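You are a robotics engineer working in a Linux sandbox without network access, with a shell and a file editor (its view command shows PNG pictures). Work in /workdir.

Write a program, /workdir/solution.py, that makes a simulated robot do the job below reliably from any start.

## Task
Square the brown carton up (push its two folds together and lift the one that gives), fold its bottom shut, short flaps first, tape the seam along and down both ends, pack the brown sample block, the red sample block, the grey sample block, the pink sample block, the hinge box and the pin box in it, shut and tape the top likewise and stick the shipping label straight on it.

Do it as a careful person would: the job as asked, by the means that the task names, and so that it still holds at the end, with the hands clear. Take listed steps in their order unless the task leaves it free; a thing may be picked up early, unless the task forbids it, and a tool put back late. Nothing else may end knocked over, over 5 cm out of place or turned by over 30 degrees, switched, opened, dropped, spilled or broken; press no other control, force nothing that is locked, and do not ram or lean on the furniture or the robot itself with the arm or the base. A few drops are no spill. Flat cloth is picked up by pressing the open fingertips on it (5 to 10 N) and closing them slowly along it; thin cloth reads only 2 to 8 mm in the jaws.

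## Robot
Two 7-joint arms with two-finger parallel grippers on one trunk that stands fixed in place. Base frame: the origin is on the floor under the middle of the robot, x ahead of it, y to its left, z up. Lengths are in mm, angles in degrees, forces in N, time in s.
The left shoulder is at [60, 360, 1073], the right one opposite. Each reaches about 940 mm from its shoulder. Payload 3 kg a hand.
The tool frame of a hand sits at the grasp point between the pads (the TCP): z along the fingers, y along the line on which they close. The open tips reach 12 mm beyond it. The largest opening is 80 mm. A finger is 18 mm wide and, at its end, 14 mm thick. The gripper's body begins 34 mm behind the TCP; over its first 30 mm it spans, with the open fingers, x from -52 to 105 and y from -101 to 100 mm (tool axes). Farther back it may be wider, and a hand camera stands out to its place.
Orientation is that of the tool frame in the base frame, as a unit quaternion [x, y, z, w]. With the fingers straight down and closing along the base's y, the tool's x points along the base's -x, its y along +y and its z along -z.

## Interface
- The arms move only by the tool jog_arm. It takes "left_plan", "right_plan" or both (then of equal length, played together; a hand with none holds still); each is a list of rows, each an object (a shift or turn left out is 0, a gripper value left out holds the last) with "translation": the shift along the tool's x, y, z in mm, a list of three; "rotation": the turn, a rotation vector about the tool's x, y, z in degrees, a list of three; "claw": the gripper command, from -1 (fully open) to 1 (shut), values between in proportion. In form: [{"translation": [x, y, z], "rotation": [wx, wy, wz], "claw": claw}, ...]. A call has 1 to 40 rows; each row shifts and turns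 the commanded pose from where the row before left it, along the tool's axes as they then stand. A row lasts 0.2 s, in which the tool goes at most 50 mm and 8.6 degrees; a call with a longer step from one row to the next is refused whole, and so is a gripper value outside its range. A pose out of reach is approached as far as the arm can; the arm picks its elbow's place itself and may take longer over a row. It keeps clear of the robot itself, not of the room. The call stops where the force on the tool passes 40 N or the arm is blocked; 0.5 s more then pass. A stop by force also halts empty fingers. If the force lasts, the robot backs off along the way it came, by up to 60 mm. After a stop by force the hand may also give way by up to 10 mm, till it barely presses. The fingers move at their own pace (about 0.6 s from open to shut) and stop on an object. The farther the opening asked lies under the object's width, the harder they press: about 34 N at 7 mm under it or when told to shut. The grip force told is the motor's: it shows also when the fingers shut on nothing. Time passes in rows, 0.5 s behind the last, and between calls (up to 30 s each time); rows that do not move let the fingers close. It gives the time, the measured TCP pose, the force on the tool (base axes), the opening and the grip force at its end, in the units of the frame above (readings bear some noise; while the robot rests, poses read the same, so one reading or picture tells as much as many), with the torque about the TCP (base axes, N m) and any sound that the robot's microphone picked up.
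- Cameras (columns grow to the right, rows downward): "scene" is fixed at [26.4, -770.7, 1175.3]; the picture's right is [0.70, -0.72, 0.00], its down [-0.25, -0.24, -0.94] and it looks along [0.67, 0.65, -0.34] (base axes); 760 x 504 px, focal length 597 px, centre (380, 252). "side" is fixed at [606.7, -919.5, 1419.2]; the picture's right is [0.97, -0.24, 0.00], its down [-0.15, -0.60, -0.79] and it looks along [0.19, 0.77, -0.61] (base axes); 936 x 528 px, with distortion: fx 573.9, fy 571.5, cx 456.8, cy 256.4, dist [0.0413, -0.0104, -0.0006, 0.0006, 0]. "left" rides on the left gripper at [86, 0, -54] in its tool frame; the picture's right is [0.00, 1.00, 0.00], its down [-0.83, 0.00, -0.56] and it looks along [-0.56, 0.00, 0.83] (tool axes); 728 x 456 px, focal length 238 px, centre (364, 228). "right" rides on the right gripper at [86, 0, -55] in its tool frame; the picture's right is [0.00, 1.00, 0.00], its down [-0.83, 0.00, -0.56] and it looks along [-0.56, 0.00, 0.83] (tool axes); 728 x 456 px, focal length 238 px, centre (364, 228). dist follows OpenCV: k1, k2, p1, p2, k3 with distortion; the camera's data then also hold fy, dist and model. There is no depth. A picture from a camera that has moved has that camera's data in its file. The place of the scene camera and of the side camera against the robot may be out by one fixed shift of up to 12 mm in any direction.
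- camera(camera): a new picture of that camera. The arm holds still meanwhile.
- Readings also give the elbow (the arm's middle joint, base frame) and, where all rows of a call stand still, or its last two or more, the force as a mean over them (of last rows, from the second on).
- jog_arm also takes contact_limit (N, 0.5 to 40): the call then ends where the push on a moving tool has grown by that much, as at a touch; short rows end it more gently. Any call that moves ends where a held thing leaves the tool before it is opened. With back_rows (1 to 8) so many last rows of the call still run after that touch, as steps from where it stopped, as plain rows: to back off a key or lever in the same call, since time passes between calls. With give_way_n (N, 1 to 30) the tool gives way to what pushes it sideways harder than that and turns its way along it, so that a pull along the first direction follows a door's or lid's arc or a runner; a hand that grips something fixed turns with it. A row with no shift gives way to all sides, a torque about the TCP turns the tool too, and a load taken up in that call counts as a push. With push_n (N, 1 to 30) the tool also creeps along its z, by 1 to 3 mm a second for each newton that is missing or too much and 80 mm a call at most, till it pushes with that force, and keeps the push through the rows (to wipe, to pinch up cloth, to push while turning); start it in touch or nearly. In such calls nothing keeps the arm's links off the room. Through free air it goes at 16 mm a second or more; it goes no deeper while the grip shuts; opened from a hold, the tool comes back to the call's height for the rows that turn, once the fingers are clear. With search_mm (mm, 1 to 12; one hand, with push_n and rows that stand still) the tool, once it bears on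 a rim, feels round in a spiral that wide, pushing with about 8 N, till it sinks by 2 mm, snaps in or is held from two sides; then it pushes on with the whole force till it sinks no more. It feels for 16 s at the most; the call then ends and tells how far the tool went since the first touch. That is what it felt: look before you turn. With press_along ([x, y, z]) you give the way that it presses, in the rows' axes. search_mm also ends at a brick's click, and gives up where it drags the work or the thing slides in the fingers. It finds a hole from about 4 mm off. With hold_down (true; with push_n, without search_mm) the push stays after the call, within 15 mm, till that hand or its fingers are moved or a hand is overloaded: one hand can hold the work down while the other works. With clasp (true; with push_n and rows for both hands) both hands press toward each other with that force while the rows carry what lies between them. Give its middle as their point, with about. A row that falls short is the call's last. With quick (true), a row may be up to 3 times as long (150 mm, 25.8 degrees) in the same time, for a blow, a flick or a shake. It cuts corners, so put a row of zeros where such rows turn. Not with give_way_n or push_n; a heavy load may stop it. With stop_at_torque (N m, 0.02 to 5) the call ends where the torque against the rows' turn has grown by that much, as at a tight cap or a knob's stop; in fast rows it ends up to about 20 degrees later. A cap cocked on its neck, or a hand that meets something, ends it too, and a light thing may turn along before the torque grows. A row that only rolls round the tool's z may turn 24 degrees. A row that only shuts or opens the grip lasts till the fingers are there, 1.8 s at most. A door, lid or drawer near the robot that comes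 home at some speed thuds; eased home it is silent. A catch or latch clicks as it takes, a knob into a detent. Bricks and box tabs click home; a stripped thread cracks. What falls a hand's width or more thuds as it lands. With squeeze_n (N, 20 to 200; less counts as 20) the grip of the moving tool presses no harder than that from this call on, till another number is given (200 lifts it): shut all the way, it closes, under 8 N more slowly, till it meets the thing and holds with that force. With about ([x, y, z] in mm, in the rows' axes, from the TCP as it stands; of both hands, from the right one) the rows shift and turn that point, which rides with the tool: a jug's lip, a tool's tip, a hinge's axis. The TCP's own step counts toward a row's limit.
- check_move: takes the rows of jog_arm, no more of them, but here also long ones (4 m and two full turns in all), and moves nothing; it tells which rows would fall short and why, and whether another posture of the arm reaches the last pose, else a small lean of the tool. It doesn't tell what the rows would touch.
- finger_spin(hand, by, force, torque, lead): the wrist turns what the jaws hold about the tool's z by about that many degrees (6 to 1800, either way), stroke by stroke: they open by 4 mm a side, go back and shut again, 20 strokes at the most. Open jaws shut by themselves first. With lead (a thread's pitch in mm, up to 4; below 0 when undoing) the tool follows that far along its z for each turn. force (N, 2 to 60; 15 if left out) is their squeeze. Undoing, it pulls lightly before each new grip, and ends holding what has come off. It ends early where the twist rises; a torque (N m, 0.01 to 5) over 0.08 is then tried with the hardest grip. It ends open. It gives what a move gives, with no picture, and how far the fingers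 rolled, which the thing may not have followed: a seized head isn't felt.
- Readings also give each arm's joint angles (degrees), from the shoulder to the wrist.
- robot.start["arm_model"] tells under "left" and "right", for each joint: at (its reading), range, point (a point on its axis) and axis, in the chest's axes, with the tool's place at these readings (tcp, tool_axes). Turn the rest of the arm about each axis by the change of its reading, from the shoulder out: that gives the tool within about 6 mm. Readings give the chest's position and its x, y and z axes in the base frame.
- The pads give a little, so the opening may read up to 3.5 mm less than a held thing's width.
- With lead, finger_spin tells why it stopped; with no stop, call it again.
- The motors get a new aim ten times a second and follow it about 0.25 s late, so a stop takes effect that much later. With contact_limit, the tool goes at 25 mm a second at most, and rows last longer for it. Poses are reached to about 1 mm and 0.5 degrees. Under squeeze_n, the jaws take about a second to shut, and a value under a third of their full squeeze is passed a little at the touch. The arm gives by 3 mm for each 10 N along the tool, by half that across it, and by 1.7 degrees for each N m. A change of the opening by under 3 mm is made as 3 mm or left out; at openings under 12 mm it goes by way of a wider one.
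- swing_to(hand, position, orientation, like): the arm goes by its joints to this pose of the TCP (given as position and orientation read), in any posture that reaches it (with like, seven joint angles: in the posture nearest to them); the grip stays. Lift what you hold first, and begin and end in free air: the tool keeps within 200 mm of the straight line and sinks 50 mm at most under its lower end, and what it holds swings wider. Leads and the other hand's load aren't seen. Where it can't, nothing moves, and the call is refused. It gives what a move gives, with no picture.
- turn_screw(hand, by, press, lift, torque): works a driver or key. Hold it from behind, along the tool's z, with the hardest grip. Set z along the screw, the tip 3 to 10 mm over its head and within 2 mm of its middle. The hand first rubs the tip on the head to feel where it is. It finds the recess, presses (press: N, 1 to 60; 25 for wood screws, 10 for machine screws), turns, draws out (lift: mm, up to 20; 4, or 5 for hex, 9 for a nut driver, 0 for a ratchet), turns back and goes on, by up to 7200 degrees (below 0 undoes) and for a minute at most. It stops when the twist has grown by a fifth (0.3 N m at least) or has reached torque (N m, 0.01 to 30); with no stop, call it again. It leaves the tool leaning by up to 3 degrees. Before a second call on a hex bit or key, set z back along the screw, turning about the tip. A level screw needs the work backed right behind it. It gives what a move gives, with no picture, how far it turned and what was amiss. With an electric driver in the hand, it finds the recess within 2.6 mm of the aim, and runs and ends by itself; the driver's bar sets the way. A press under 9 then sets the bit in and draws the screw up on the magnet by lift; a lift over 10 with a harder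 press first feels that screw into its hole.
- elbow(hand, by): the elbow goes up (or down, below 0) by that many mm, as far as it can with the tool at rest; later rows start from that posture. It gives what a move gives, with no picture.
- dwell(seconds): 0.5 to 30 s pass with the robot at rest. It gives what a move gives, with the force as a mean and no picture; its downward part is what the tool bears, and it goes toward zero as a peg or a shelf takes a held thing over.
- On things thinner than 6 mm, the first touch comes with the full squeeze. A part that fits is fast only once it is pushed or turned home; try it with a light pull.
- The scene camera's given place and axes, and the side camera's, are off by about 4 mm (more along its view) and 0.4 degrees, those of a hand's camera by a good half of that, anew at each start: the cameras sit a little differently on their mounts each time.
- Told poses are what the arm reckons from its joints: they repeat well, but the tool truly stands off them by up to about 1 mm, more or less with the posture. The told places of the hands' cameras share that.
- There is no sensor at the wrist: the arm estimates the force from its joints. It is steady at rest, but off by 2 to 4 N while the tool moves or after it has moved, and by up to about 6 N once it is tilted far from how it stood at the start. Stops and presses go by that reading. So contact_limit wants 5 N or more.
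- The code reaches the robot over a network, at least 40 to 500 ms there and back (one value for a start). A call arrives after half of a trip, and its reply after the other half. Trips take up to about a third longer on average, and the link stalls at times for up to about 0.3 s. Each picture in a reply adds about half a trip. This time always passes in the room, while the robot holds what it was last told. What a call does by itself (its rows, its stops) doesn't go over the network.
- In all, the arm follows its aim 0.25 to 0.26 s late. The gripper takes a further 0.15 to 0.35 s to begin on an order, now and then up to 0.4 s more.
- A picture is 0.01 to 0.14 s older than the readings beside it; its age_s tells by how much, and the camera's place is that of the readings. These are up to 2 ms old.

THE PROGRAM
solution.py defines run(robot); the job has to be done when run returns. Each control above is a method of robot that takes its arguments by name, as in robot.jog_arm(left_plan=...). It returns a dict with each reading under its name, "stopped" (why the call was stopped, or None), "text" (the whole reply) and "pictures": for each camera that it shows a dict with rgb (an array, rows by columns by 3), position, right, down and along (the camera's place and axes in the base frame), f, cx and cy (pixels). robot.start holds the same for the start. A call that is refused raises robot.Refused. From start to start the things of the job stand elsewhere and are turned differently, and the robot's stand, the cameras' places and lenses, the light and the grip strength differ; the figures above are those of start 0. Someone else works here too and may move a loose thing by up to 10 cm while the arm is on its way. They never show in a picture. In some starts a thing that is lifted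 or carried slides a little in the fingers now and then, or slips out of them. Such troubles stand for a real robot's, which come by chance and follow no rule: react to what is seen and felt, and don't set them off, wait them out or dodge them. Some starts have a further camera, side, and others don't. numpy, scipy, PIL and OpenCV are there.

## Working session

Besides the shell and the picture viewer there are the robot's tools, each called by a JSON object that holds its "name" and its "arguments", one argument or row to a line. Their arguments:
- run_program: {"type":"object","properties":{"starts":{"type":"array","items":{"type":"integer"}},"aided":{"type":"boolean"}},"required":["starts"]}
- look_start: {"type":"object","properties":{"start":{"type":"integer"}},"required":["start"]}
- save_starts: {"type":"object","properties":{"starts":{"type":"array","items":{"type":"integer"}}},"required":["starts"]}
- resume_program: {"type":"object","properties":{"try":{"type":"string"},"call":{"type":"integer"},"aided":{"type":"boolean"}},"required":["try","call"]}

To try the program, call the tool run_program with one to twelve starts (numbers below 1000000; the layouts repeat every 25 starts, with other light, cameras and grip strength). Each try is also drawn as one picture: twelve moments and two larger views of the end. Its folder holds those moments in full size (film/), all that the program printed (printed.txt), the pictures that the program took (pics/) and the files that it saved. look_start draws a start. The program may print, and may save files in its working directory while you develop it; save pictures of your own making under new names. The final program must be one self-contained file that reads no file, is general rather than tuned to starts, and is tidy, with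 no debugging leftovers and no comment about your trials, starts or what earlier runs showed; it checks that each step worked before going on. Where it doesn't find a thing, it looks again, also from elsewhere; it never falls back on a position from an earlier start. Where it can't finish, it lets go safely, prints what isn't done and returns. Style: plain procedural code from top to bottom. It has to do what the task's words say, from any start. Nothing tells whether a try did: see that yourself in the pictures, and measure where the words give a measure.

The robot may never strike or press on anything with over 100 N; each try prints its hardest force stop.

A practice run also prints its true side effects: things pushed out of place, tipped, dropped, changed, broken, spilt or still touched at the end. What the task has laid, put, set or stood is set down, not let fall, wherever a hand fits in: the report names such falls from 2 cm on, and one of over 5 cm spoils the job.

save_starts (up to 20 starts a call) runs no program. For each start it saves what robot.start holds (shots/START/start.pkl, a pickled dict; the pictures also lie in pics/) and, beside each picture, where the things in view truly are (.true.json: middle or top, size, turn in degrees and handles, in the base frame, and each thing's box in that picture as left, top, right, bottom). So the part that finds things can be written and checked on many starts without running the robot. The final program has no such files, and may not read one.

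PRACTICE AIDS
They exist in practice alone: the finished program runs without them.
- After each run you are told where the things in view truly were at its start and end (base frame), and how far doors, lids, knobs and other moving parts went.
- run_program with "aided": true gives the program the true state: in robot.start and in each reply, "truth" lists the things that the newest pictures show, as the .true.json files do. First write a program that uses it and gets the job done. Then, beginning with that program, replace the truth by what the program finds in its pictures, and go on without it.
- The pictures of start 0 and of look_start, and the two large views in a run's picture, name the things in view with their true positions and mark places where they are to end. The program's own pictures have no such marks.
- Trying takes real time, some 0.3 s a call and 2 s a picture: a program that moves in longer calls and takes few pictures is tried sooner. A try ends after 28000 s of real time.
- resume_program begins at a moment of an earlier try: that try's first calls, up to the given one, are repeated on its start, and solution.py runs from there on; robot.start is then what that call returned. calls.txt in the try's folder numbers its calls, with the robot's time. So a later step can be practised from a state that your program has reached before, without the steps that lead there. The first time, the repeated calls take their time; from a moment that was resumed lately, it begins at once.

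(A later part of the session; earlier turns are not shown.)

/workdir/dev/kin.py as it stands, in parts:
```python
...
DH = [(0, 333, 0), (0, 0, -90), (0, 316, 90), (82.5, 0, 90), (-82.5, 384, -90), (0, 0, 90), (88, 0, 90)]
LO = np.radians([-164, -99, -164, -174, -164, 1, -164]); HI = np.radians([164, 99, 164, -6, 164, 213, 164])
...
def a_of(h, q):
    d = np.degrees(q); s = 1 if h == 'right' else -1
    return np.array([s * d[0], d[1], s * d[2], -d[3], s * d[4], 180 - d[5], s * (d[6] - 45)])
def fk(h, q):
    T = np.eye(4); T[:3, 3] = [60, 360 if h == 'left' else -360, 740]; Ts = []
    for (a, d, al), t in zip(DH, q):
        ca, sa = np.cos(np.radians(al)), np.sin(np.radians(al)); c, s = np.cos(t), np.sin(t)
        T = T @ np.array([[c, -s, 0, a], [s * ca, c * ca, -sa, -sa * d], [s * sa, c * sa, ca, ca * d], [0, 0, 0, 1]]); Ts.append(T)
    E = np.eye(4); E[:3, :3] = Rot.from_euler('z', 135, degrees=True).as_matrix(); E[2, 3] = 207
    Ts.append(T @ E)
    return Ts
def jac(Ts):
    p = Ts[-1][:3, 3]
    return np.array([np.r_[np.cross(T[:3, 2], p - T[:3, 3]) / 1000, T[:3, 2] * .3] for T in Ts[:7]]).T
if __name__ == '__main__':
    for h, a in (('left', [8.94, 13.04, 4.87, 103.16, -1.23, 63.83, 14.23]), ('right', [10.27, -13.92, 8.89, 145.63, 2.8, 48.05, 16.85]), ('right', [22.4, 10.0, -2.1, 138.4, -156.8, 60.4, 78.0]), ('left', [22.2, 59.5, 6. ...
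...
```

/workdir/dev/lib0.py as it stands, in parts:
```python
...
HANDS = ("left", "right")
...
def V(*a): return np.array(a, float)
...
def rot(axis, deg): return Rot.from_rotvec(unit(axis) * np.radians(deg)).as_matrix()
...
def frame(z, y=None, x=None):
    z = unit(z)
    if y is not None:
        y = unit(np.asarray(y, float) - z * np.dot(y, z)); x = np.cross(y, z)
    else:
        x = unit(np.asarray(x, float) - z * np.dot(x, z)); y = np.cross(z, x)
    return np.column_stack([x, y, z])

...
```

View /workdir/tmp/a.png

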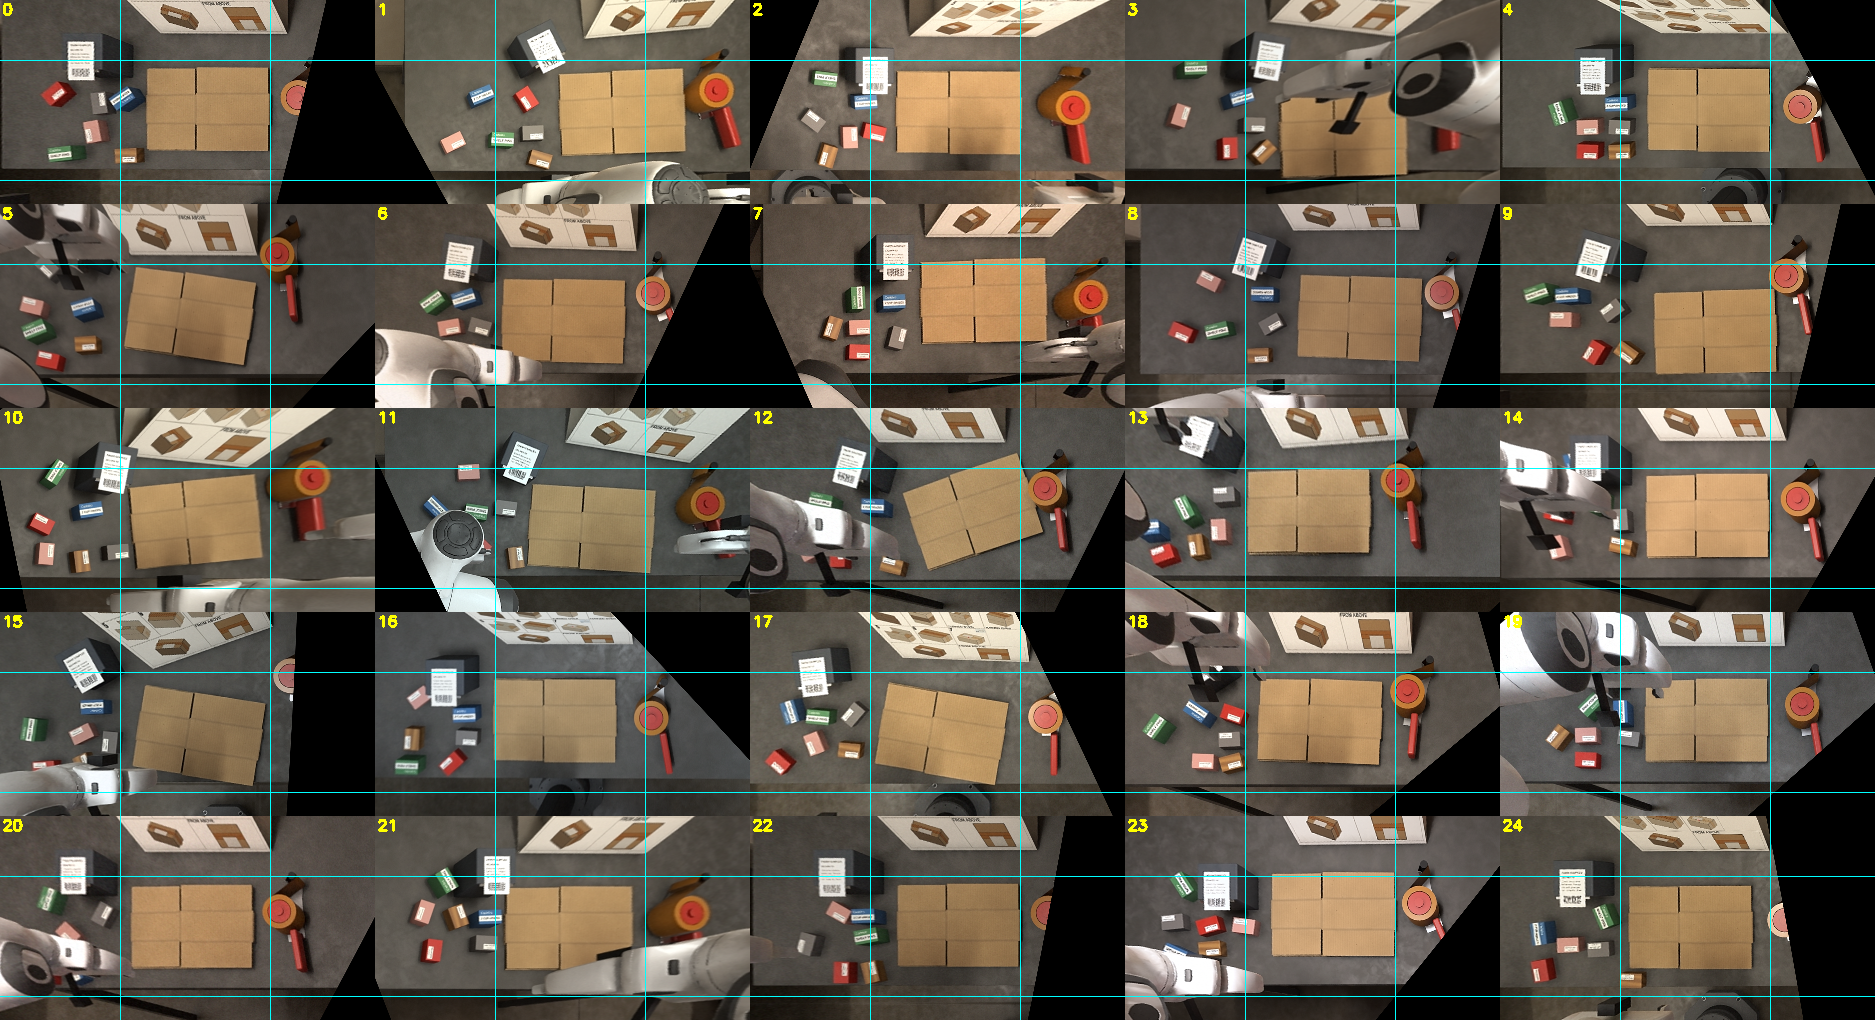

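```bash
cd /workdir/dev
python3 - <<'EOF'
s=open('kin.py').read()
s=s[:s.index("if __name__")]+'''
MID = (LO + HI) / 2
def step_ik(h, q, p, R, iters=30, null=0.0):
    for _ in range(iters):
        Ts = fk(h, q); E = Ts[-1]
        e = np.r_[(p - E[:3, 3]) / 1000, .3 * Rot.from_matrix(R @ E[:3, :3].T).as_rotvec()]
        err = np.linalg.norm(e)
        if err < 2e-5 and not null: break
        J = jac(Ts)
        m = np.minimum(q - LO, HI - q)
        g = np.where(m < 0.5, np.sign(MID - q) * (0.5 - m), 0)
        Jp = J.T @ np.linalg.inv(J @ J.T + 1e-5 * np.eye(6) + 0.05 * err**2 * np.eye(6))
        dq = Jp @ e + (np.eye(7) - Jp @ J) @ g * null
        dq *= min(1, 0.3 / (np.abs(dq).max() + 1e-9))
        q = np.clip(q + dq, LO, HI)
    E = fk(h, q)[-1]
    return q, np.linalg.norm(np.r_[(p - E[:3, 3]), 300 * Rot.from_matrix(R @ E[:3, :3].T).as_rotvec()])
def margin(q): return np.degrees(np.minimum(q - LO, HI - q).min())
def solve(h, p, R, n=12):
    rng = np.random.default_rng(0); out = []
    for i in range(n):
        q = np.radians([0, 20, 0, -100, 0, 120, 45]) + rng.uniform(-1, 1, 7) * np.radians([40, 20, 50, 20, 150, 40, 150])
        q, e = step_ik(h, np.clip(q, LO, HI), p, R, 50, 0.3); q, e = step_ik(h, q, p, R, 10)
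        if e < 1: out.append(q)
    return sorted(out, key=lambda q: -margin(q))
def follow(h, q, poses, null=0.1):
    qs = []; worst = 0
    for p, R in poses:
        q, e = step_ik(h, q, p, R, 4, null); q, e = step_ik(h, q, p, R, 6); qs.append(q); worst = max(worst, e)
    return qs, worst
def interp(wps, mm=15, deg=5):
    out = [wps[0]]
    for (p0, R0), (p1, R1) in zip(wps, wps[1:]):
        rv = Rot.from_matrix(R0.T @ R1).as_rotvec()
        k = int(max(1, np.linalg.norm(p1 - p0) / mm, np.degrees(np.linalg.norm(rv)) / deg) + .999)
        out += [(p0 + (p1 - p0) * j / k, R0 @ Rot.from_rotvec(rv * j / k).as_matrix()) for j in range(1, k + 1)]
    return out
BALLS = [(2, (0, 0, -80), 62), (2, (0, 0, -160), 62), (2, (82, 50, 0), 58), (3, (0, 0, 45), 58), (3, (-82, 80, 0), 62),
         (4, (0, 0, -220), 60), (4, (0, 50, -160), 42), (4, (0, 80, -100), 30), (4, (0, 85, -50), 32), (4, (0, 65, 0), 55), (5, (0, 0, 5), 55),
         (5, (88, 30, 0), 50), (5, (88, -10, 0), 50), (6, (0, 0, 75), 48), (6, (42, 42, 84), 30)]
BALLS += [(7, (0, y, z), 33) for y in (-70, -35, 0, 35, 70) for z in (-66, -85)] + [(7, (-35, 0, -55), 22), (7, (-35, 0, -80), 22), (7, (86, 0, -54), 20), (7, (55, 0, -75), 14), (7, (0, 0, -10), 20)]
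def balls(h, q):
    Ts = fk(h, q)
    return np.array([np.r_[Ts[i][:3, :3] @ c + Ts[i][:3, 3], r] for i, c, r in BALLS])
def gap(a, b): return (np.linalg.norm(a[:, None, :3] - b[None, :, :3], axis=2) - a[:, None, 3] - b[None, :, 3]).min()
def box_gap(b, lo, hi): return (np.linalg.norm(np.maximum(0, np.maximum(np.array(lo) - b[:, :3], b[:, :3] - hi)), axis=1) - b[:, 3]).min()
def table_gap(b): return box_gap(b[:-1], (535, -1000, 600), (1200, 500, 740))
def best_path(h, wps, n=12, top=2):
    P = interp(wps); res = []
    for q in solve(h, *P[0], n):
        if any(np.abs(q - r[3]).max() < .3 for r in res): continue
        qs, e = follow(h, q, P)
        res.append((e, min(map(margin, qs)), qs, q))
    res.sort(key=lambda r: (r[0] > 1, -r[1]))
    if not res: print(h, 'start unreachable')
    for e, m, qs, q in res[:top]:
        print(h, f'err {e:.1f} margin {m:.0f} elbow {min(a_of(h, q)[3] for q in qs):.0f} table {min(table_gap(balls(h, q)) for q in qs):.0f}', np.round(a_of(h, qs[0])).astype(int).tolist(), '->', np.round(a_of(h, qs[-1])).astype(int).tolist())
    return res
'''
open('kin.py','w').write(s)
EOF
cat > t1.py <<'EOF'
from lib0 import *
from kin import *
for h in HANDS:
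  for cam in (Y,-Y):
    for x,y in ((570,-300),(620,-300),(600,-220)):
        R0=rot(Y,25)@frame(X,x=cam)
        print(cam,x,y); best_path(h,[(V(x,y,880),R0),(V(700,-170,1050),frame(-Z,x=cam))],top=1)
EOF
time python3 t1.py
```

```text
[0. 1. 0.] 570 -300
left err 42.3 margin 17 elbow 23 table 85 [36, 67, 42, 67, -116, 71, 24] -> [36, 64, 13, 23, -12, 92, -48]
[0. 1. 0.] 620 -300
left err 42.1 margin 26 elbow 32 table 72 [65, 68, -18, 55, -66, 43, 19] -> [39, 59, 3, 32, -3, 88, -50]
[0. 1. 0.] 600 -220
left err 41.8 margin 18 elbow 24 table 74 [24, 58, 42, 85, -119, 68, 31] -> [37, 63, 12, 24, -11, 92, -48]
[-0. -1. -0.] 570 -300
left err 45.4 margin 6 elbow 12 table 85 [92, 75, -56, 71, -22, 29, 188] -> [40, 69, -3, 12, 3, 96, 129]
[-0. -1. -0.] 620 -300
left err 42.6 margin 21 elbow 33 table 72 [80, 76, -47, 58, -31, 32, 188] -> [41, 58, -4, 33, 3, 88, 129]
[-0. -1. -0.] 600 -220
left err 45.5 margin 6 elbow 21 table 74 [13, 71, 62, 87, -135, 79, 203] -> [28, 72, 68, 21, -64, 99, 138]
[0. 1. 0.] 570 -300
right start unreachable
[0. 1. 0.] 620 -300
right start unreachable
[0. 1. 0.] 600 -220
right err 50.6 margin 0 elbow 86 table 74 [-13, 18, 29, 139, -155, 44, -110] -> [-38, 76, 100, 86, -76, 101, -209]
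[-0. -1. -0.] 570 -300
right start unreachable
[-0. -1. -0.] 620 -300
right start unreachable
[-0. -1. -0.] 600 -220
right err 0.0 margin 9 elbow 91 table 74 [-20, 19, 36, 139, -155, 45, 67] -> [-20, 29, 45, 91, -21, 69, -61]
real	0m4.845s
user	0m4.810s
sys	0m0.108s
```

```bash
cd /workdir && ls dev runs && cat dev/lib0.py && cat dev/e3.py
```

```text
dev:
cam.py
e1.py
e2.py
e3.py
kin.py
lib0.py
mk.sh
mont.py
t1.py

runs:
003_start2
004_start2
005_start2
006_start2
007_start2
008_start2
009_start2
010_start2
011_start2
012_start2
013_start2
014_start2
import json, pickle, time
import numpy as np
import cv2
from scipy.spatial.transform import Rotation as Rot

S = {}
HANDS = ("left", "right")
X, Y, Z = np.eye(3)

def V(*a): return np.array(a, float)
def unit(v): return np.asarray(v, float) / np.linalg.norm(v)
def rot(axis, deg): return Rot.from_rotvec(unit(axis) * np.radians(deg)).as_matrix()
DOWN = np.diag([-1.0, 1.0, -1.0])
def frame(z, y=None, x=None):
    z = unit(z)
    if y is not None:
        y = unit(np.asarray(y, float) - z * np.dot(y, z)); x = np.cross(y, z)
    else:
        x = unit(np.asarray(x, float) - z * np.dot(x, z)); y = np.cross(z, x)
    return np.column_stack([x, y, z])

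def begin(robot):
    S['robot'] = robot; S['r'] = robot.start; S['n'] = 0
    S['truth'] = {}
    note(robot.start); sync()

def sync():
    S['cmd'] = {h: pose(h) for h in HANDS}

def cmd(h): return S['cmd'][h][0].copy(), S['cmd'][h][1].copy()

def force(h): return np.array(S['r'][h + '_ft_force'])

def note(r):
    if 'left_position' in r or 'right_position' in r:
        S['r'] = {**S['r'], **r}
    S['last'] = r
    if 'left_position' in r:
        with open('trace.txt', 'a') as f:
            f.write(f"{r['clock']} " + ' | '.join(f"{r[h + '_position']} F{r[h + '_ft_force']} T{r[h + '_ft_torque']} o{r[h + '_opening']} q{[round(a) for a in r[h + '_joint angles']]}" for h in HANDS) + f" {r.get('stopped') or ''}\n")
    tr = r.get('truth')
    if tr:
        for t in (tr['things'] if isinstance(tr, dict) else tr):
            S['truth'][t['name']] = t
    return r

def pose(h):
    r = S['r']
    return np.array(r[h + '_position'], float), Rot.from_quat(r[h + '_orientation']).as_matrix()

def claw_of(mm): return float(np.clip(1 - mm / 40.0, -1, 1))

def move(left=None, right=None, v=200.0, w=40.0, **kw):
    """waypoints: (p, R[, opening])"""
    plans = {h: pl for h, pl in (("left", left), ("right", right)) if pl is not None}
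    for h in plans:
        if isinstance(plans[h], tuple): plans[h] = [plans[h]]
    n = max(len(p) for p in plans.values())
    cur = {h: cmd(h) for h in plans}
    rows = {h: [] for h in plans}
    for i in range(n):
        k = 1; tg = {}
        for h, pl in plans.items():
            wp = pl[min(i, len(pl) - 1)]
            p = cur[h][0] if wp[0] is None else np.asarray(wp[0], float)
            R = cur[h][1] if wp[1] is None else wp[1]
            rv = Rot.from_matrix(cur[h][1].T @ R).as_rotvec()
            tg[h] = (p, R, rv, wp[2] if len(wp) > 2 else None)
            k = max(k, int(np.ceil(np.linalg.norm(p - cur[h][0]) / (v * 0.2) - 1e-6)), int(np.ceil(np.degrees(np.linalg.norm(rv)) / (w * 0.2) - 1e-6)))
        for h in plans:
            p, R, rv, op = tg[h]
            for j in range(k):
                Rj = cur[h][1] @ Rot.from_rotvec(rv * j / k).as_matrix()
                row = {"translation": (Rj.T @ (p - cur[h][0]) / k).tolist(), "rotation": np.degrees(rv / k).tolist()}
                if op is not None: row["claw"] = claw_of(op)
                rows[h].append(row)
            cur[h] = (p, R)
    total = len(next(iter(rows.values())))
    for a in range(0, total, 40):
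        r = note(S['robot'].jog_arm(**{h + "_plan": rows[h][a:a + 40] for h in rows}, **kw))
        if r['stopped']:
            print('  STOPPED', r['stopped'][:95]); sync(); return r
    S['cmd'].update(cur)
    return r

def grip(h, mm, **kw):
    return note(S['robot'].jog_arm(**{h + "_plan": [{"claw": claw_of(mm)}]}, **kw))

def show(tag=''):
    r = S['r']
    o = f"[{tag}] t={r['clock']}"
    for h in HANDS:
        p, R = pose(h)
        o += f" | {h[0]} p={np.round(p,1).tolist()} F={r[h+'_ft_force']} op={r[h+'_opening']}"
    print(o)

def snap(cam, name=None):
    r = note(S['robot'].camera(camera=cam))
    p = r['pictures'][cam]
    if name:
        pickle.dump({'pic': p, 'r': {k: v for k, v in S['r'].items() if k != 'pictures'}}, open(f'{name}.pkl', 'wb'))
    return p

CAM_OFF = V(86, 0, -54)
def look_pose(eye, target, roll_right):
    """tool pose that puts the camera at eye, looking at target, picture's right toward roll_right"""
    al = unit(np.asarray(target, float) - eye)
    rt = unit(np.asarray(roll_right, float) - al * np.dot(roll_right, al))
    dn = np.cross(al, rt)
    C = np.column_stack([V(0, 1, 0), unit(V(-.8275, 0, -.5614)), unit(V(-.5614, 0, .8275))])
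    R = np.column_stack([rt, dn, al]) @ C.T
    return eye - R @ CAM_OFF, R

def truth(name=None):
    tr = S['last'].get('truth') or []
    for t in tr: S['truth'][t['name']] = t
    return S['truth'].get(name)

def carton(tag='', cam='side'):
    if cam: snap(cam)
    now = {t['name'].replace('brown carton', '').strip(): t for t in S['last']['truth'] if 'carton' in t['name']}
    c = now.get('', {})
    o = f"<{tag}> c={c.get('centre')} yaw={c.get('yaw')} tilt={c.get('tilt')} "
    o += ' '.join(f"{''.join(w[0] for w in n.split())}={t['now']:.0f}" for n, t in sorted(now.items()) if 'now' in t)
    print(o)
    return now

def run(robot):
    begin(robot)
    R = frame(-Z, x=Y)
    x = 715
    move(left=[(V(x, -66, 900), R, 20), (V(x, -66, 757), R, 20)], right=[(V(x, -515, 900), R, 20), (V(x, -515, 757), R, 20)])
    move(left=(V(x, -76, 754), R), right=(V(x, -504, 757), R), v=30)
    def at(th, d=2.5, back=0):
        a = np.radians(th)
        tilt = np.clip((th - 25) * 0.8, 0, 20); shift = np.clip((th - 15) * 2.0, 0, 80)
        RL = rot(X, -tilt) @ R
        prof = [RL @ V(*q) + V(0, 0, 11) for q in ((-52, 0, -34), (-52, 0, -94))]
        need = max([9] + [-q[1] + 3.5 / np.sin(a) - q[2] / np.tan(a) for q in prof if a > 0.3])
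        q = V(x, -504 + d + 170 * (1 - np.cos(a)) - 3 * np.sin(a) - shift - back, 757 + 170 * (np.sin(a) - 0.035))
        return dict(left=(V(x, -85 + need - d - shift, 754.5), RL), right=(q, R))
    def path(ths, v=50):
        k = [at(t) for t in ths]
        move(left=[a['left'] for a in k], right=[a['right'] for a in k], v=v)
    for th, d in ((2, 15), (8, 15), (14, 10), (20, 7), (30, 5), (45, 3)):
        move(**at(th, d), v=20)
    for top in (85, 95, 102, 108, 114):
        path(np.arange(45, top + 0.1, (top - 45) / 8))
        show(top); c = carton('up', 'right')
        for th in np.arange(top - 15, 10, -10):
            path([th]); 
            if th > 70: continue
            snap('right'); now = truth('brown carton right wall')['now']
            if now > th + 10: break
        move(right=(cmd('right')[0] - 15 * Y, R), v=30)
        carton('set', 'right')
        path(np.arange(th, 46, 5))
```

```bash
cd /workdir && cat dev/kin.py && cat dev/e2.py && cat dev/t1.py && cat dev/cam.py && nproc && free -g
```

```text
import numpy as np
from scipy.spatial.transform import Rotation as Rot
DH = [(0, 333, 0), (0, 0, -90), (0, 316, 90), (82.5, 0, 90), (-82.5, 384, -90), (0, 0, 90), (88, 0, 90)]
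LO = np.radians([-164, -99, -164, -174, -164, 1, -164]); HI = np.radians([164, 99, 164, -6, 164, 213, 164])
def q_of(h, a):
    a = np.array(a, float); s = 1 if h == 'right' else -1
    return np.radians([s * a[0], a[1], s * a[2], -a[3], s * a[4], 180 - a[5], 45 + s * a[6]])
def a_of(h, q):
    d = np.degrees(q); s = 1 if h == 'right' else -1
    return np.array([s * d[0], d[1], s * d[2], -d[3], s * d[4], 180 - d[5], s * (d[6] - 45)])
def fk(h, q):
    T = np.eye(4); T[:3, 3] = [60, 360 if h == 'left' else -360, 740]; Ts = []
    for (a, d, al), t in zip(DH, q):
        ca, sa = np.cos(np.radians(al)), np.sin(np.radians(al)); c, s = np.cos(t), np.sin(t)
        T = T @ np.array([[c, -s, 0, a], [s * ca, c * ca, -sa, -sa * d], [s * sa, c * sa, ca, ca * d], [0, 0, 0, 1]]); Ts.append(T)
    E = np.eye(4); E[:3, :3] = Rot.from_euler('z', 135, degrees=True).as_matrix(); E[2, 3] = 207
    Ts.append(T @ E)
    return Ts
def jac(Ts):
    p = Ts[-1][:3, 3]
    return np.array([np.r_[np.cross(T[:3, 2], p - T[:3, 3]) / 1000, T[:3, 2] * .3] for T in Ts[:7]]).T

MID = (LO + HI) / 2
def step_ik(h, q, p, R, iters=30, null=0.0):
    for _ in range(iters):
        Ts = fk(h, q); E = Ts[-1]
        e = np.r_[(p - E[:3, 3]) / 1000, .3 * Rot.from_matrix(R @ E[:3, :3].T).as_rotvec()]
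        err = np.linalg.norm(e)
        if err < 2e-5 and not null: break
        J = jac(Ts)
        m = np.minimum(q - LO, HI - q)
        g = np.where(m < 0.5, np.sign(MID - q) * (0.5 - m), 0)
        Jp = J.T @ np.linalg.inv(J @ J.T + 1e-5 * np.eye(6) + 0.05 * err**2 * np.eye(6))
        dq = Jp @ e + (np.eye(7) - Jp @ J) @ g * null
        dq *= min(1, 0.3 / (np.abs(dq).max() + 1e-9))
        q = np.clip(q + dq, LO, HI)
    E = fk(h, q)[-1]
    return q, np.linalg.norm(np.r_[(p - E[:3, 3]), 300 * Rot.from_matrix(R @ E[:3, :3].T).as_rotvec()])
def margin(q): return np.degrees(np.minimum(q - LO, HI - q).min())
def solve(h, p, R, n=12):
    rng = np.random.default_rng(0); out = []
    for i in range(n):
        q = np.radians([0, 20, 0, -100, 0, 120, 45]) + rng.uniform(-1, 1, 7) * np.radians([40, 20, 50, 20, 150, 40, 150])
        q, e = step_ik(h, np.clip(q, LO, HI), p, R, 50, 0.3); q, e = step_ik(h, q, p, R, 10)
        if e < 1: out.append(q)
    return sorted(out, key=lambda q: -margin(q))
def follow(h, q, poses, null=0.1):
    qs = []; worst = 0
    for p, R in poses:
        q, e = step_ik(h, q, p, R, 4, null); q, e = step_ik(h, q, p, R, 6); qs.append(q); worst = max(worst, e)
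    return qs, worst
def interp(wps, mm=15, deg=5):
    out = [wps[0]]
    for (p0, R0), (p1, R1) in zip(wps, wps[1:]):
        rv = Rot.from_matrix(R0.T @ R1).as_rotvec()
        k = int(max(1, np.linalg.norm(p1 - p0) / mm, np.degrees(np.linalg.norm(rv)) / deg) + .999)
        out += [(p0 + (p1 - p0) * j / k, R0 @ Rot.from_rotvec(rv * j / k).as_matrix()) for j in range(1, k + 1)]
    return out
BALLS = [(2, (0, 0, -80), 62), (2, (0, 0, -160), 62), (2, (82, 50, 0), 58), (3, (0, 0, 45), 58), (3, (-82, 80, 0), 62),
         (4, (0, 0, -220), 60), (4, (0, 50, -160), 42), (4, (0, 80, -100), 30), (4, (0, 85, -50), 32), (4, (0, 65, 0), 55), (5, (0, 0, 5), 55),
         (5, (88, 30, 0), 50), (5, (88, -10, 0), 50), (6, (0, 0, 75), 48), (6, (42, 42, 84), 30)]
BALLS += [(7, (0, y, z), 33) for y in (-70, -35, 0, 35, 70) for z in (-66, -85)] + [(7, (-35, 0, -55), 22), (7, (-35, 0, -80), 22), (7, (86, 0, -54), 20), (7, (55, 0, -75), 14), (7, (0, 0, -10), 20)]
def balls(h, q):
    Ts = fk(h, q)
    return np.array([np.r_[Ts[i][:3, :3] @ c + Ts[i][:3, 3], r] for i, c, r in BALLS])
def gap(a, b): return (np.linalg.norm(a[:, None, :3] - b[None, :, :3], axis=2) - a[:, None, 3] - b[None, :, 3]).min()
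def box_gap(b, lo, hi): return (np.linalg.norm(np.maximum(0, np.maximum(np.array(lo) - b[:, :3], b[:, :3] - hi)), axis=1) - b[:, 3]).min()
def table_gap(b): return box_gap(b[:-1], (535, -1000, 600), (1200, 500, 740))
def best_path(h, wps, n=12, top=2):
    P = interp(wps); res = []
    for q in solve(h, *P[0], n):
        if any(np.abs(q - r[3]).max() < .3 for r in res): continue
        qs, e = follow(h, q, P)
        res.append((e, min(map(margin, qs)), qs, q))
    res.sort(key=lambda r: (r[0] > 1, -r[1]))
    if not res: print(h, 'start unreachable')
    for e, m, qs, q in res[:top]:
        print(h, f'err {e:.1f} margin {m:.0f} elbow {min(a_of(h, q)[3] for q in qs):.0f} table {min(table_gap(balls(h, q)) for q in qs):.0f}', np.round(a_of(h, qs[0])).astype(int).tolist(), '->', np.round(a_of(h, qs[-1])).astype(int).tolist())
    return res

def gun():
    t = [t for t in S['last']['truth'] if 'gun' in t['name']]
    print(t[0] if t else None)

def run(robot):
    begin(robot)
    R = rot(Z, 10) @ DOWN
    u = rot(Z, 10) @ X
    g = V(640, -659, 769) + 45 * u
    move(right=[(g + 150 * Z, R, 50), (g, R, 50)], left=(V(560, 200, 1050), DOWN)); show()
    grip('right', 0); show('grip'); print(S['r']['right_grip_force'])
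    move(right=(g + 100 * Z, R), v=100); show('lift'); print(S['r']['right_ft_torque'])
    snap('right', 'a'); gun()
    Rh = frame(X, x=Z)
    move(right=[(V(620, -500, 1050), R), (V(650, -300, 1150), Rh)], v=150, w=25); show(); print(S['r']['right_ft_torque'], S['r']['right_joint angles'])
    snap('right', 'b'); gun()
    Rh = frame(X, x=-Y)
    move(right=[(V(650, -200, 1000), Rh)], v=150, w=25); show(); print(S['r']['right_ft_torque'], S['r']['right_joint angles'])
    snap('right', 'c'); gun()
    tip = V(650, -200, 1000) + Rh @ V(-190, -34, 0)
    print(tip)
    for i, d in enumerate([V(-110, 10, 40), V(-60, 50, 90), V(-20, 30, 110)]):
        move(left=look_pose(tip + d * 1.3, tip + V(0, -40, 60), V(.3, 1, 0))); show()
        snap('left', f'l{i}')
from lib0 import *
from kin import *
for h in HANDS:
  for cam in (Y,-Y):
    for x,y in ((570,-300),(620,-300),(600,-220)):
        R0=rot(Y,25)@frame(X,x=cam)
        print(cam,x,y); best_path(h,[(V(x,y,880),R0),(V(700,-170,1050),frame(-Z,x=cam))],top=1)
import numpy as np, cv2
def project(pic, P):
    P = np.asarray(P, float); d = P - pic['position']
    z = d @ pic['along']; x = d @ pic['right'] / z; y = d @ pic['down'] / z
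    if 'dist' in pic:
        k1, k2, p1, p2, k3 = pic['dist']; r2 = x * x + y * y; g = 1 + k1 * r2 + k2 * r2 * r2 + k3 * r2 ** 3
        x, y = x * g + 2 * p1 * x * y + p2 * (r2 + 2 * x * x), y * g + p1 * (r2 + 2 * y * y) + 2 * p2 * x * y
    return np.stack([pic['cx'] + pic['f'] * x, pic['cy'] + pic.get('fy', pic['f']) * y], -1)
def ortho(pic, z, x0, x1, y0, y1, s=1.0):
    """top view: rows = -x (far is up), cols = -y"""
    xs = np.arange(x1, x0, -1 / s); ys = np.arange(y1, y0, -1 / s)
    P = np.stack(list(np.meshgrid(xs, ys, indexing='ij')) + [np.full((len(xs), len(ys)), float(z))], -1)
    uv = project(pic, P).astype(np.float32) - 0.5
    return cv2.remap(pic['rgb'], uv[..., 0], uv[..., 1], cv2.INTER_CUBIC)
2
               total        used        free      shared  buff/cache   available
Mem:               3           0           3           0           0           3
Swap:              0           0           0
```

View /workdir/start0/pics/000_side.png

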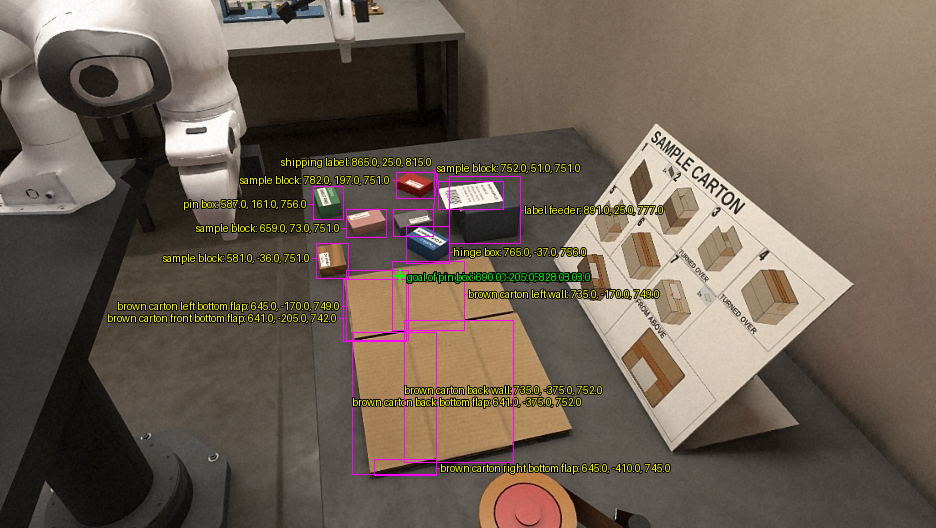

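View /workdir/start0/pics/000_scene.png

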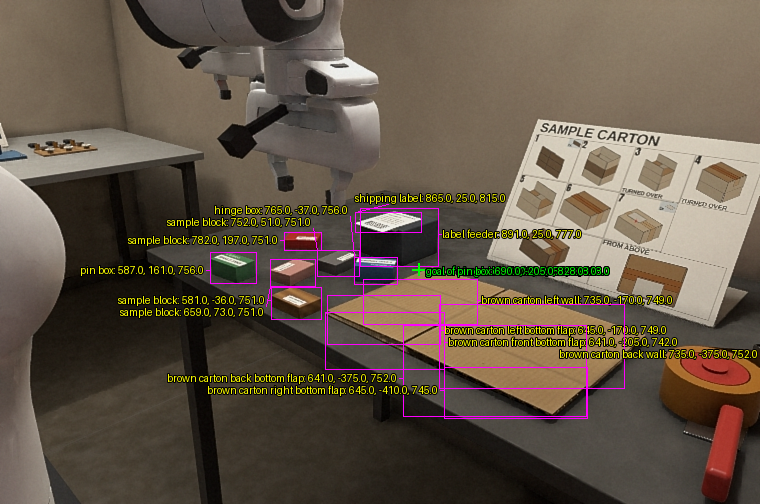

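```bash
cd /workdir && ls runs/014_start2 runs/014_start2/film; cat runs/014_start2/printed.txt; cat runs/014_start2/calls.txt | head -60; python -c "
import json
for c in ('side','scene'):
    t=json.load(open('shots/2/pics/000_%s.true.json'%c))
    for x in (t['things'] if isinstance(t,dict) else t): print(x)
    break
"
```

```text
runs/014_start2:
calls.txt
film
film.png
pics
printed.txt
solution.py
trace.txt

runs/014_start2/film:
00_0s.png
01_11s.png
02_20s.png
03_33s.png
04_45s.png
05_52s.png
06_63s.png
07_69s.png
08_84s.png
09_95s.png
10_100s.png
11_108s.png
[85] t=20.1 | l p=[716.6, -131.0, 756.1] F=[-2.4, 3.3, 4.6] op=19.8 | r p=[715.2, -430.2, 920.5] F=[1.0, -4.0, -0.5] op=20.4
<up> c=[736.0, -279.0, 743.0] yaw=-90.0 tilt=1 bw=97 lbf=0 ltf=0 lw=83 rbf=-0 rtf=-0 rw=83
<set> c=[736.0, -218.0, 742.0] yaw=-90.0 tilt=0 bw=158 lbf=0 ltf=0 lw=22 rbf=-0 rw=22
[95] t=37.5 | l p=[715.5, -120.8, 754.6] F=[-1.0, 1.0, 1.4] op=19.8 | r p=[714.8, -399.7, 919.6] F=[-1.0, -3.4, 0.5] op=20.1
<up> c=[736.0, -285.0, 762.0] yaw=-90.0 tilt=10 bw=92 lbf=0 ltf=0 lw=88 rbf=-0 rtf=-0 rw=88
<set> c=[738.0, -218.0, 742.0] yaw=-90.0 tilt=0 bw=156 lbf=0 ltf=0 lw=24 rbf=-0 rw=24
[102] t=57.7 | l p=[715.5, -112.9, 754.6] F=[-1.6, 5.4, 2.4] op=19.8 | r p=[715.1, -384.6, 918.9] F=[0.3, -10.0, 4.5] op=20.1
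<up> c=[737.0, -280.0, 780.0] yaw=-90.0 tilt=18 bw=93 lbf=0 ltf=0 lw=87 rbf=-0 rtf=-0 rw=87
<set> c=[741.0, -213.0, 742.0] yaw=-90.0 tilt=0 bw=158 fbf=0 lbf=0 lw=22 rbf=1 rw=22
[108] t=78.7 | l p=[715.4, -106.4, 754.7] F=[-1.7, 3.2, 2.0] op=19.8 | r p=[715.4, -362.5, 912.1] F=[0.0, -2.6, 1.0] op=20.1
<up> c=[743.0, -288.0, 744.0] yaw=-90.0 tilt=1 bw=68 lbf=0 ltf=0 lw=112 rbf=1 rtf=0 rw=112
<set> c=[743.0, -280.0, 742.0] yaw=-90.0 tilt=0 bbf=0 bw=133 lbf=0 lw=47 rbf=1 rw=47
[114] t=94.7 | l p=[715.5, -93.9, 754.5] F=[-0.7, 1.3, 0.3] op=19.8 | r p=[714.9, -345.2, 905.3] F=[-0.1, -3.8, 1.3] op=20.1
<up> c=[743.0, -284.0, 746.0] yaw=-90.0 tilt=2 bw=62 lbf=0 ltf=0 lw=118 rbf=1 rtf=0 rw=118
<set> c=[744.0, -287.0, 742.0] yaw=-90.0 tilt=0 bw=130 lbf=0 lw=50 rbf=1 rtf=0 rw=50
1 4.0 s jog_arm
2 5.0 s jog_arm
3 6.4 s jog_arm
4 8.1 s jog_arm
5 9.7 s jog_arm
6 11.3 s jog_arm
7 13.8 s jog_arm
8 16.2 s jog_arm
9 20.1 s jog_arm
10 20.2 s camera
11 21.8 s jog_arm
12 21.9 s camera
13 23.2 s jog_arm
14 23.3 s camera
15 24.6 s jog_arm
16 24.7 s camera
17 26.0 s jog_arm
18 26.1 s camera
19 27.4 s jog_arm
20 27.5 s camera
21 28.8 s jog_arm
22 28.9 s camera
23 30.2 s jog_arm
24 30.3 s camera
25 33.5 s jog_arm
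26 37.5 s jog_arm
27 37.6 s camera
28 39.3 s jog_arm
29 40.5 s jog_arm
30 40.6 s camera
31 42.1 s jog_arm
32 42.2 s camera
33 43.5 s jog_arm
34 43.6 s camera
35 44.9 s jog_arm
36 45.0 s camera
37 46.3 s jog_arm
38 46.4 s camera
39 47.7 s jog_arm
40 47.8 s camera
41 49.1 s jog_arm
42 49.2 s camera
43 52.5 s jog_arm
44 57.7 s jog_arm
45 57.8 s camera
46 59.5 s jog_arm
47 60.7 s jog_arm
48 61.9 s jog_arm
49 62.0 s camera
50 63.3 s jog_arm
51 63.4 s camera
52 64.7 s jog_arm
53 64.8 s camera
54 66.1 s jog_arm
55 66.2 s camera
56 67.5 s jog_arm
57 67.6 s camera
58 68.9 s jog_arm
59 69.0 s camera
60 70.2 s jog_arm
{'name': 'brown carton', 'centre': [735.0, -205.0, 742.0], 'size': [240.0, 101.0, 4.0], 'yaw': -90.0, 'tilt': 0, 'foot_top_z': [740.0, 743.0], 'box': [395, 212, 489, 291]}
{'name': 'sample block', 'centre': [592.0, 147.0, 751.0], 'size': [70.0, 48.0, 22.0], 'yaw': 164.0, 'tilt': 0, 'foot_top_z': [740.0, 762.0], 'box': [584, 346, 642, 387]}
{'name': 'brown carton inside', 'top': [690.0, -205.0, 828.0], 'size': [228.0, 158.0], 'yaw': -90.0}
{'name': 'sample block', 'centre': [670.0, -5.0, 751.0], 'size': [70.0, 48.0, 22.0], 'yaw': -103.0, 'tilt': 0, 'foot_top_z': [740.0, 762.0], 'box': [499, 279, 539, 326]}
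{'name': 'sample block', 'centre': [708.0, 196.0, 751.0], 'size': [70.0, 48.0, 22.0], 'yaw': 53.0, 'tilt': 0, 'foot_top_z': [740.0, 762.0], 'box': [534, 396, 579, 457]}
{'name': 'sample block', 'centre': [654.0, 75.0, 751.0], 'size': [70.0, 48.0, 22.0], 'yaw': 2.0, 'tilt': 0, 'foot_top_z': [740.0, 762.0], 'box': [523, 316, 580, 365]}
{'name': 'hinge box', 'centre': [773.0, 30.0, 756.0], 'size': [72.0, 45.0, 32.0], 'yaw': -86.0, 'tilt': 0, 'foot_top_z': [740.0, 772.0], 'box': [442, 311, 491, 370]}
{'name': 'pin box', 'centre': [847.0, 160.0, 756.0], 'size': [72.0, 45.0, 32.0], 'yaw': 83.0, 'tilt': 0, 'foot_top_z': [740.0, 772.0], 'box': [429, 405, 476, 472]}
{'name': 'shipping label', 'centre': [865.0, 25.0, 815.0], 'size': [76.0, 114.0, 0.0], 'yaw': -90.0, 'tilt': 0, 'foot_top_z': [814.0, 816.0], 'box': [356, 304, 452, 376]}
{'name': 'brown carton back bottom flap', 'centre': [641.0, -375.0, 752.0], 'handles': [[606.0, -414.0, 752.0]], 'moves': 'turns', 'axis': [0.0, -1.0, 0.0], 'pivot': [684.0, -375.0, 752.0], 'now': 0.0, 'shut_open': [90.0, 0.0], 'box': [406, 103, 494, 195]}
{'name': 'brown carton right bottom flap', 'centre': [645.0, -410.0, 745.0], 'handles': [[610.0, -383.0, 744.0]], 'moves': 'turns', 'axis': [0.0, 1.0, -0.03], 'pivot': [688.0, -410.0, 745.0], 'now': -0.0, 'shut_open': [90.0, 0.0]}
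{'name': 'brown carton back wall', 'centre': [735.0, -375.0, 752.0], 'moves': 'turns', 'axis': [-1.0, 0.0, 0.0], 'pivot': [735.0, -495.0, 750.0], 'now': 178.0, 'shut_open': [90.0, 0.0], 'box': [355, 112, 451, 212]}
{'name': 'brown carton front bottom flap', 'centre': [641.0, -205.0, 742.0], 'handles': [[606.0, -166.0, 742.0]], 'moves': 'turns', 'axis': [0.0, 1.0, 0.0], 'pivot': [684.0, -205.0, 742.0], 'now': 0.0, 'shut_open': [90.0, 0.0], 'box': [450, 182, 535, 269]}
{'name': 'brown carton left bottom flap', 'centre': [645.0, -170.0, 749.0], 'handles': [[610.0, -197.0, 750.0]], 'moves': 'turns', 'axis': [0.0, -1.0, 0.03], 'pivot': [688.0, -170.0, 749.0], 'now': 0.0, 'shut_open': [90.0, 0.0], 'box': [448, 183, 533, 268]}
{'name': 'brown carton right wall', 'centre': [735.0, -410.0, 745.0], 'moves': 'turns', 'axis': [-1.0, 0.0, 0.0], 'pivot': [735.0, -325.0, 743.0], 'now': 2.0, 'shut_open': [90.0, 0.0]}
{'name': 'brown carton left wall', 'centre': [735.0, -170.0, 749.0], 'moves': 'turns', 'axis': [-1.0, 0.0, 0.0], 'pivot': [735.0, -255.0, 750.0], 'now': 2.0, 'shut_open': [90.0, 0.0], 'box': [397, 196, 487, 288]}
```

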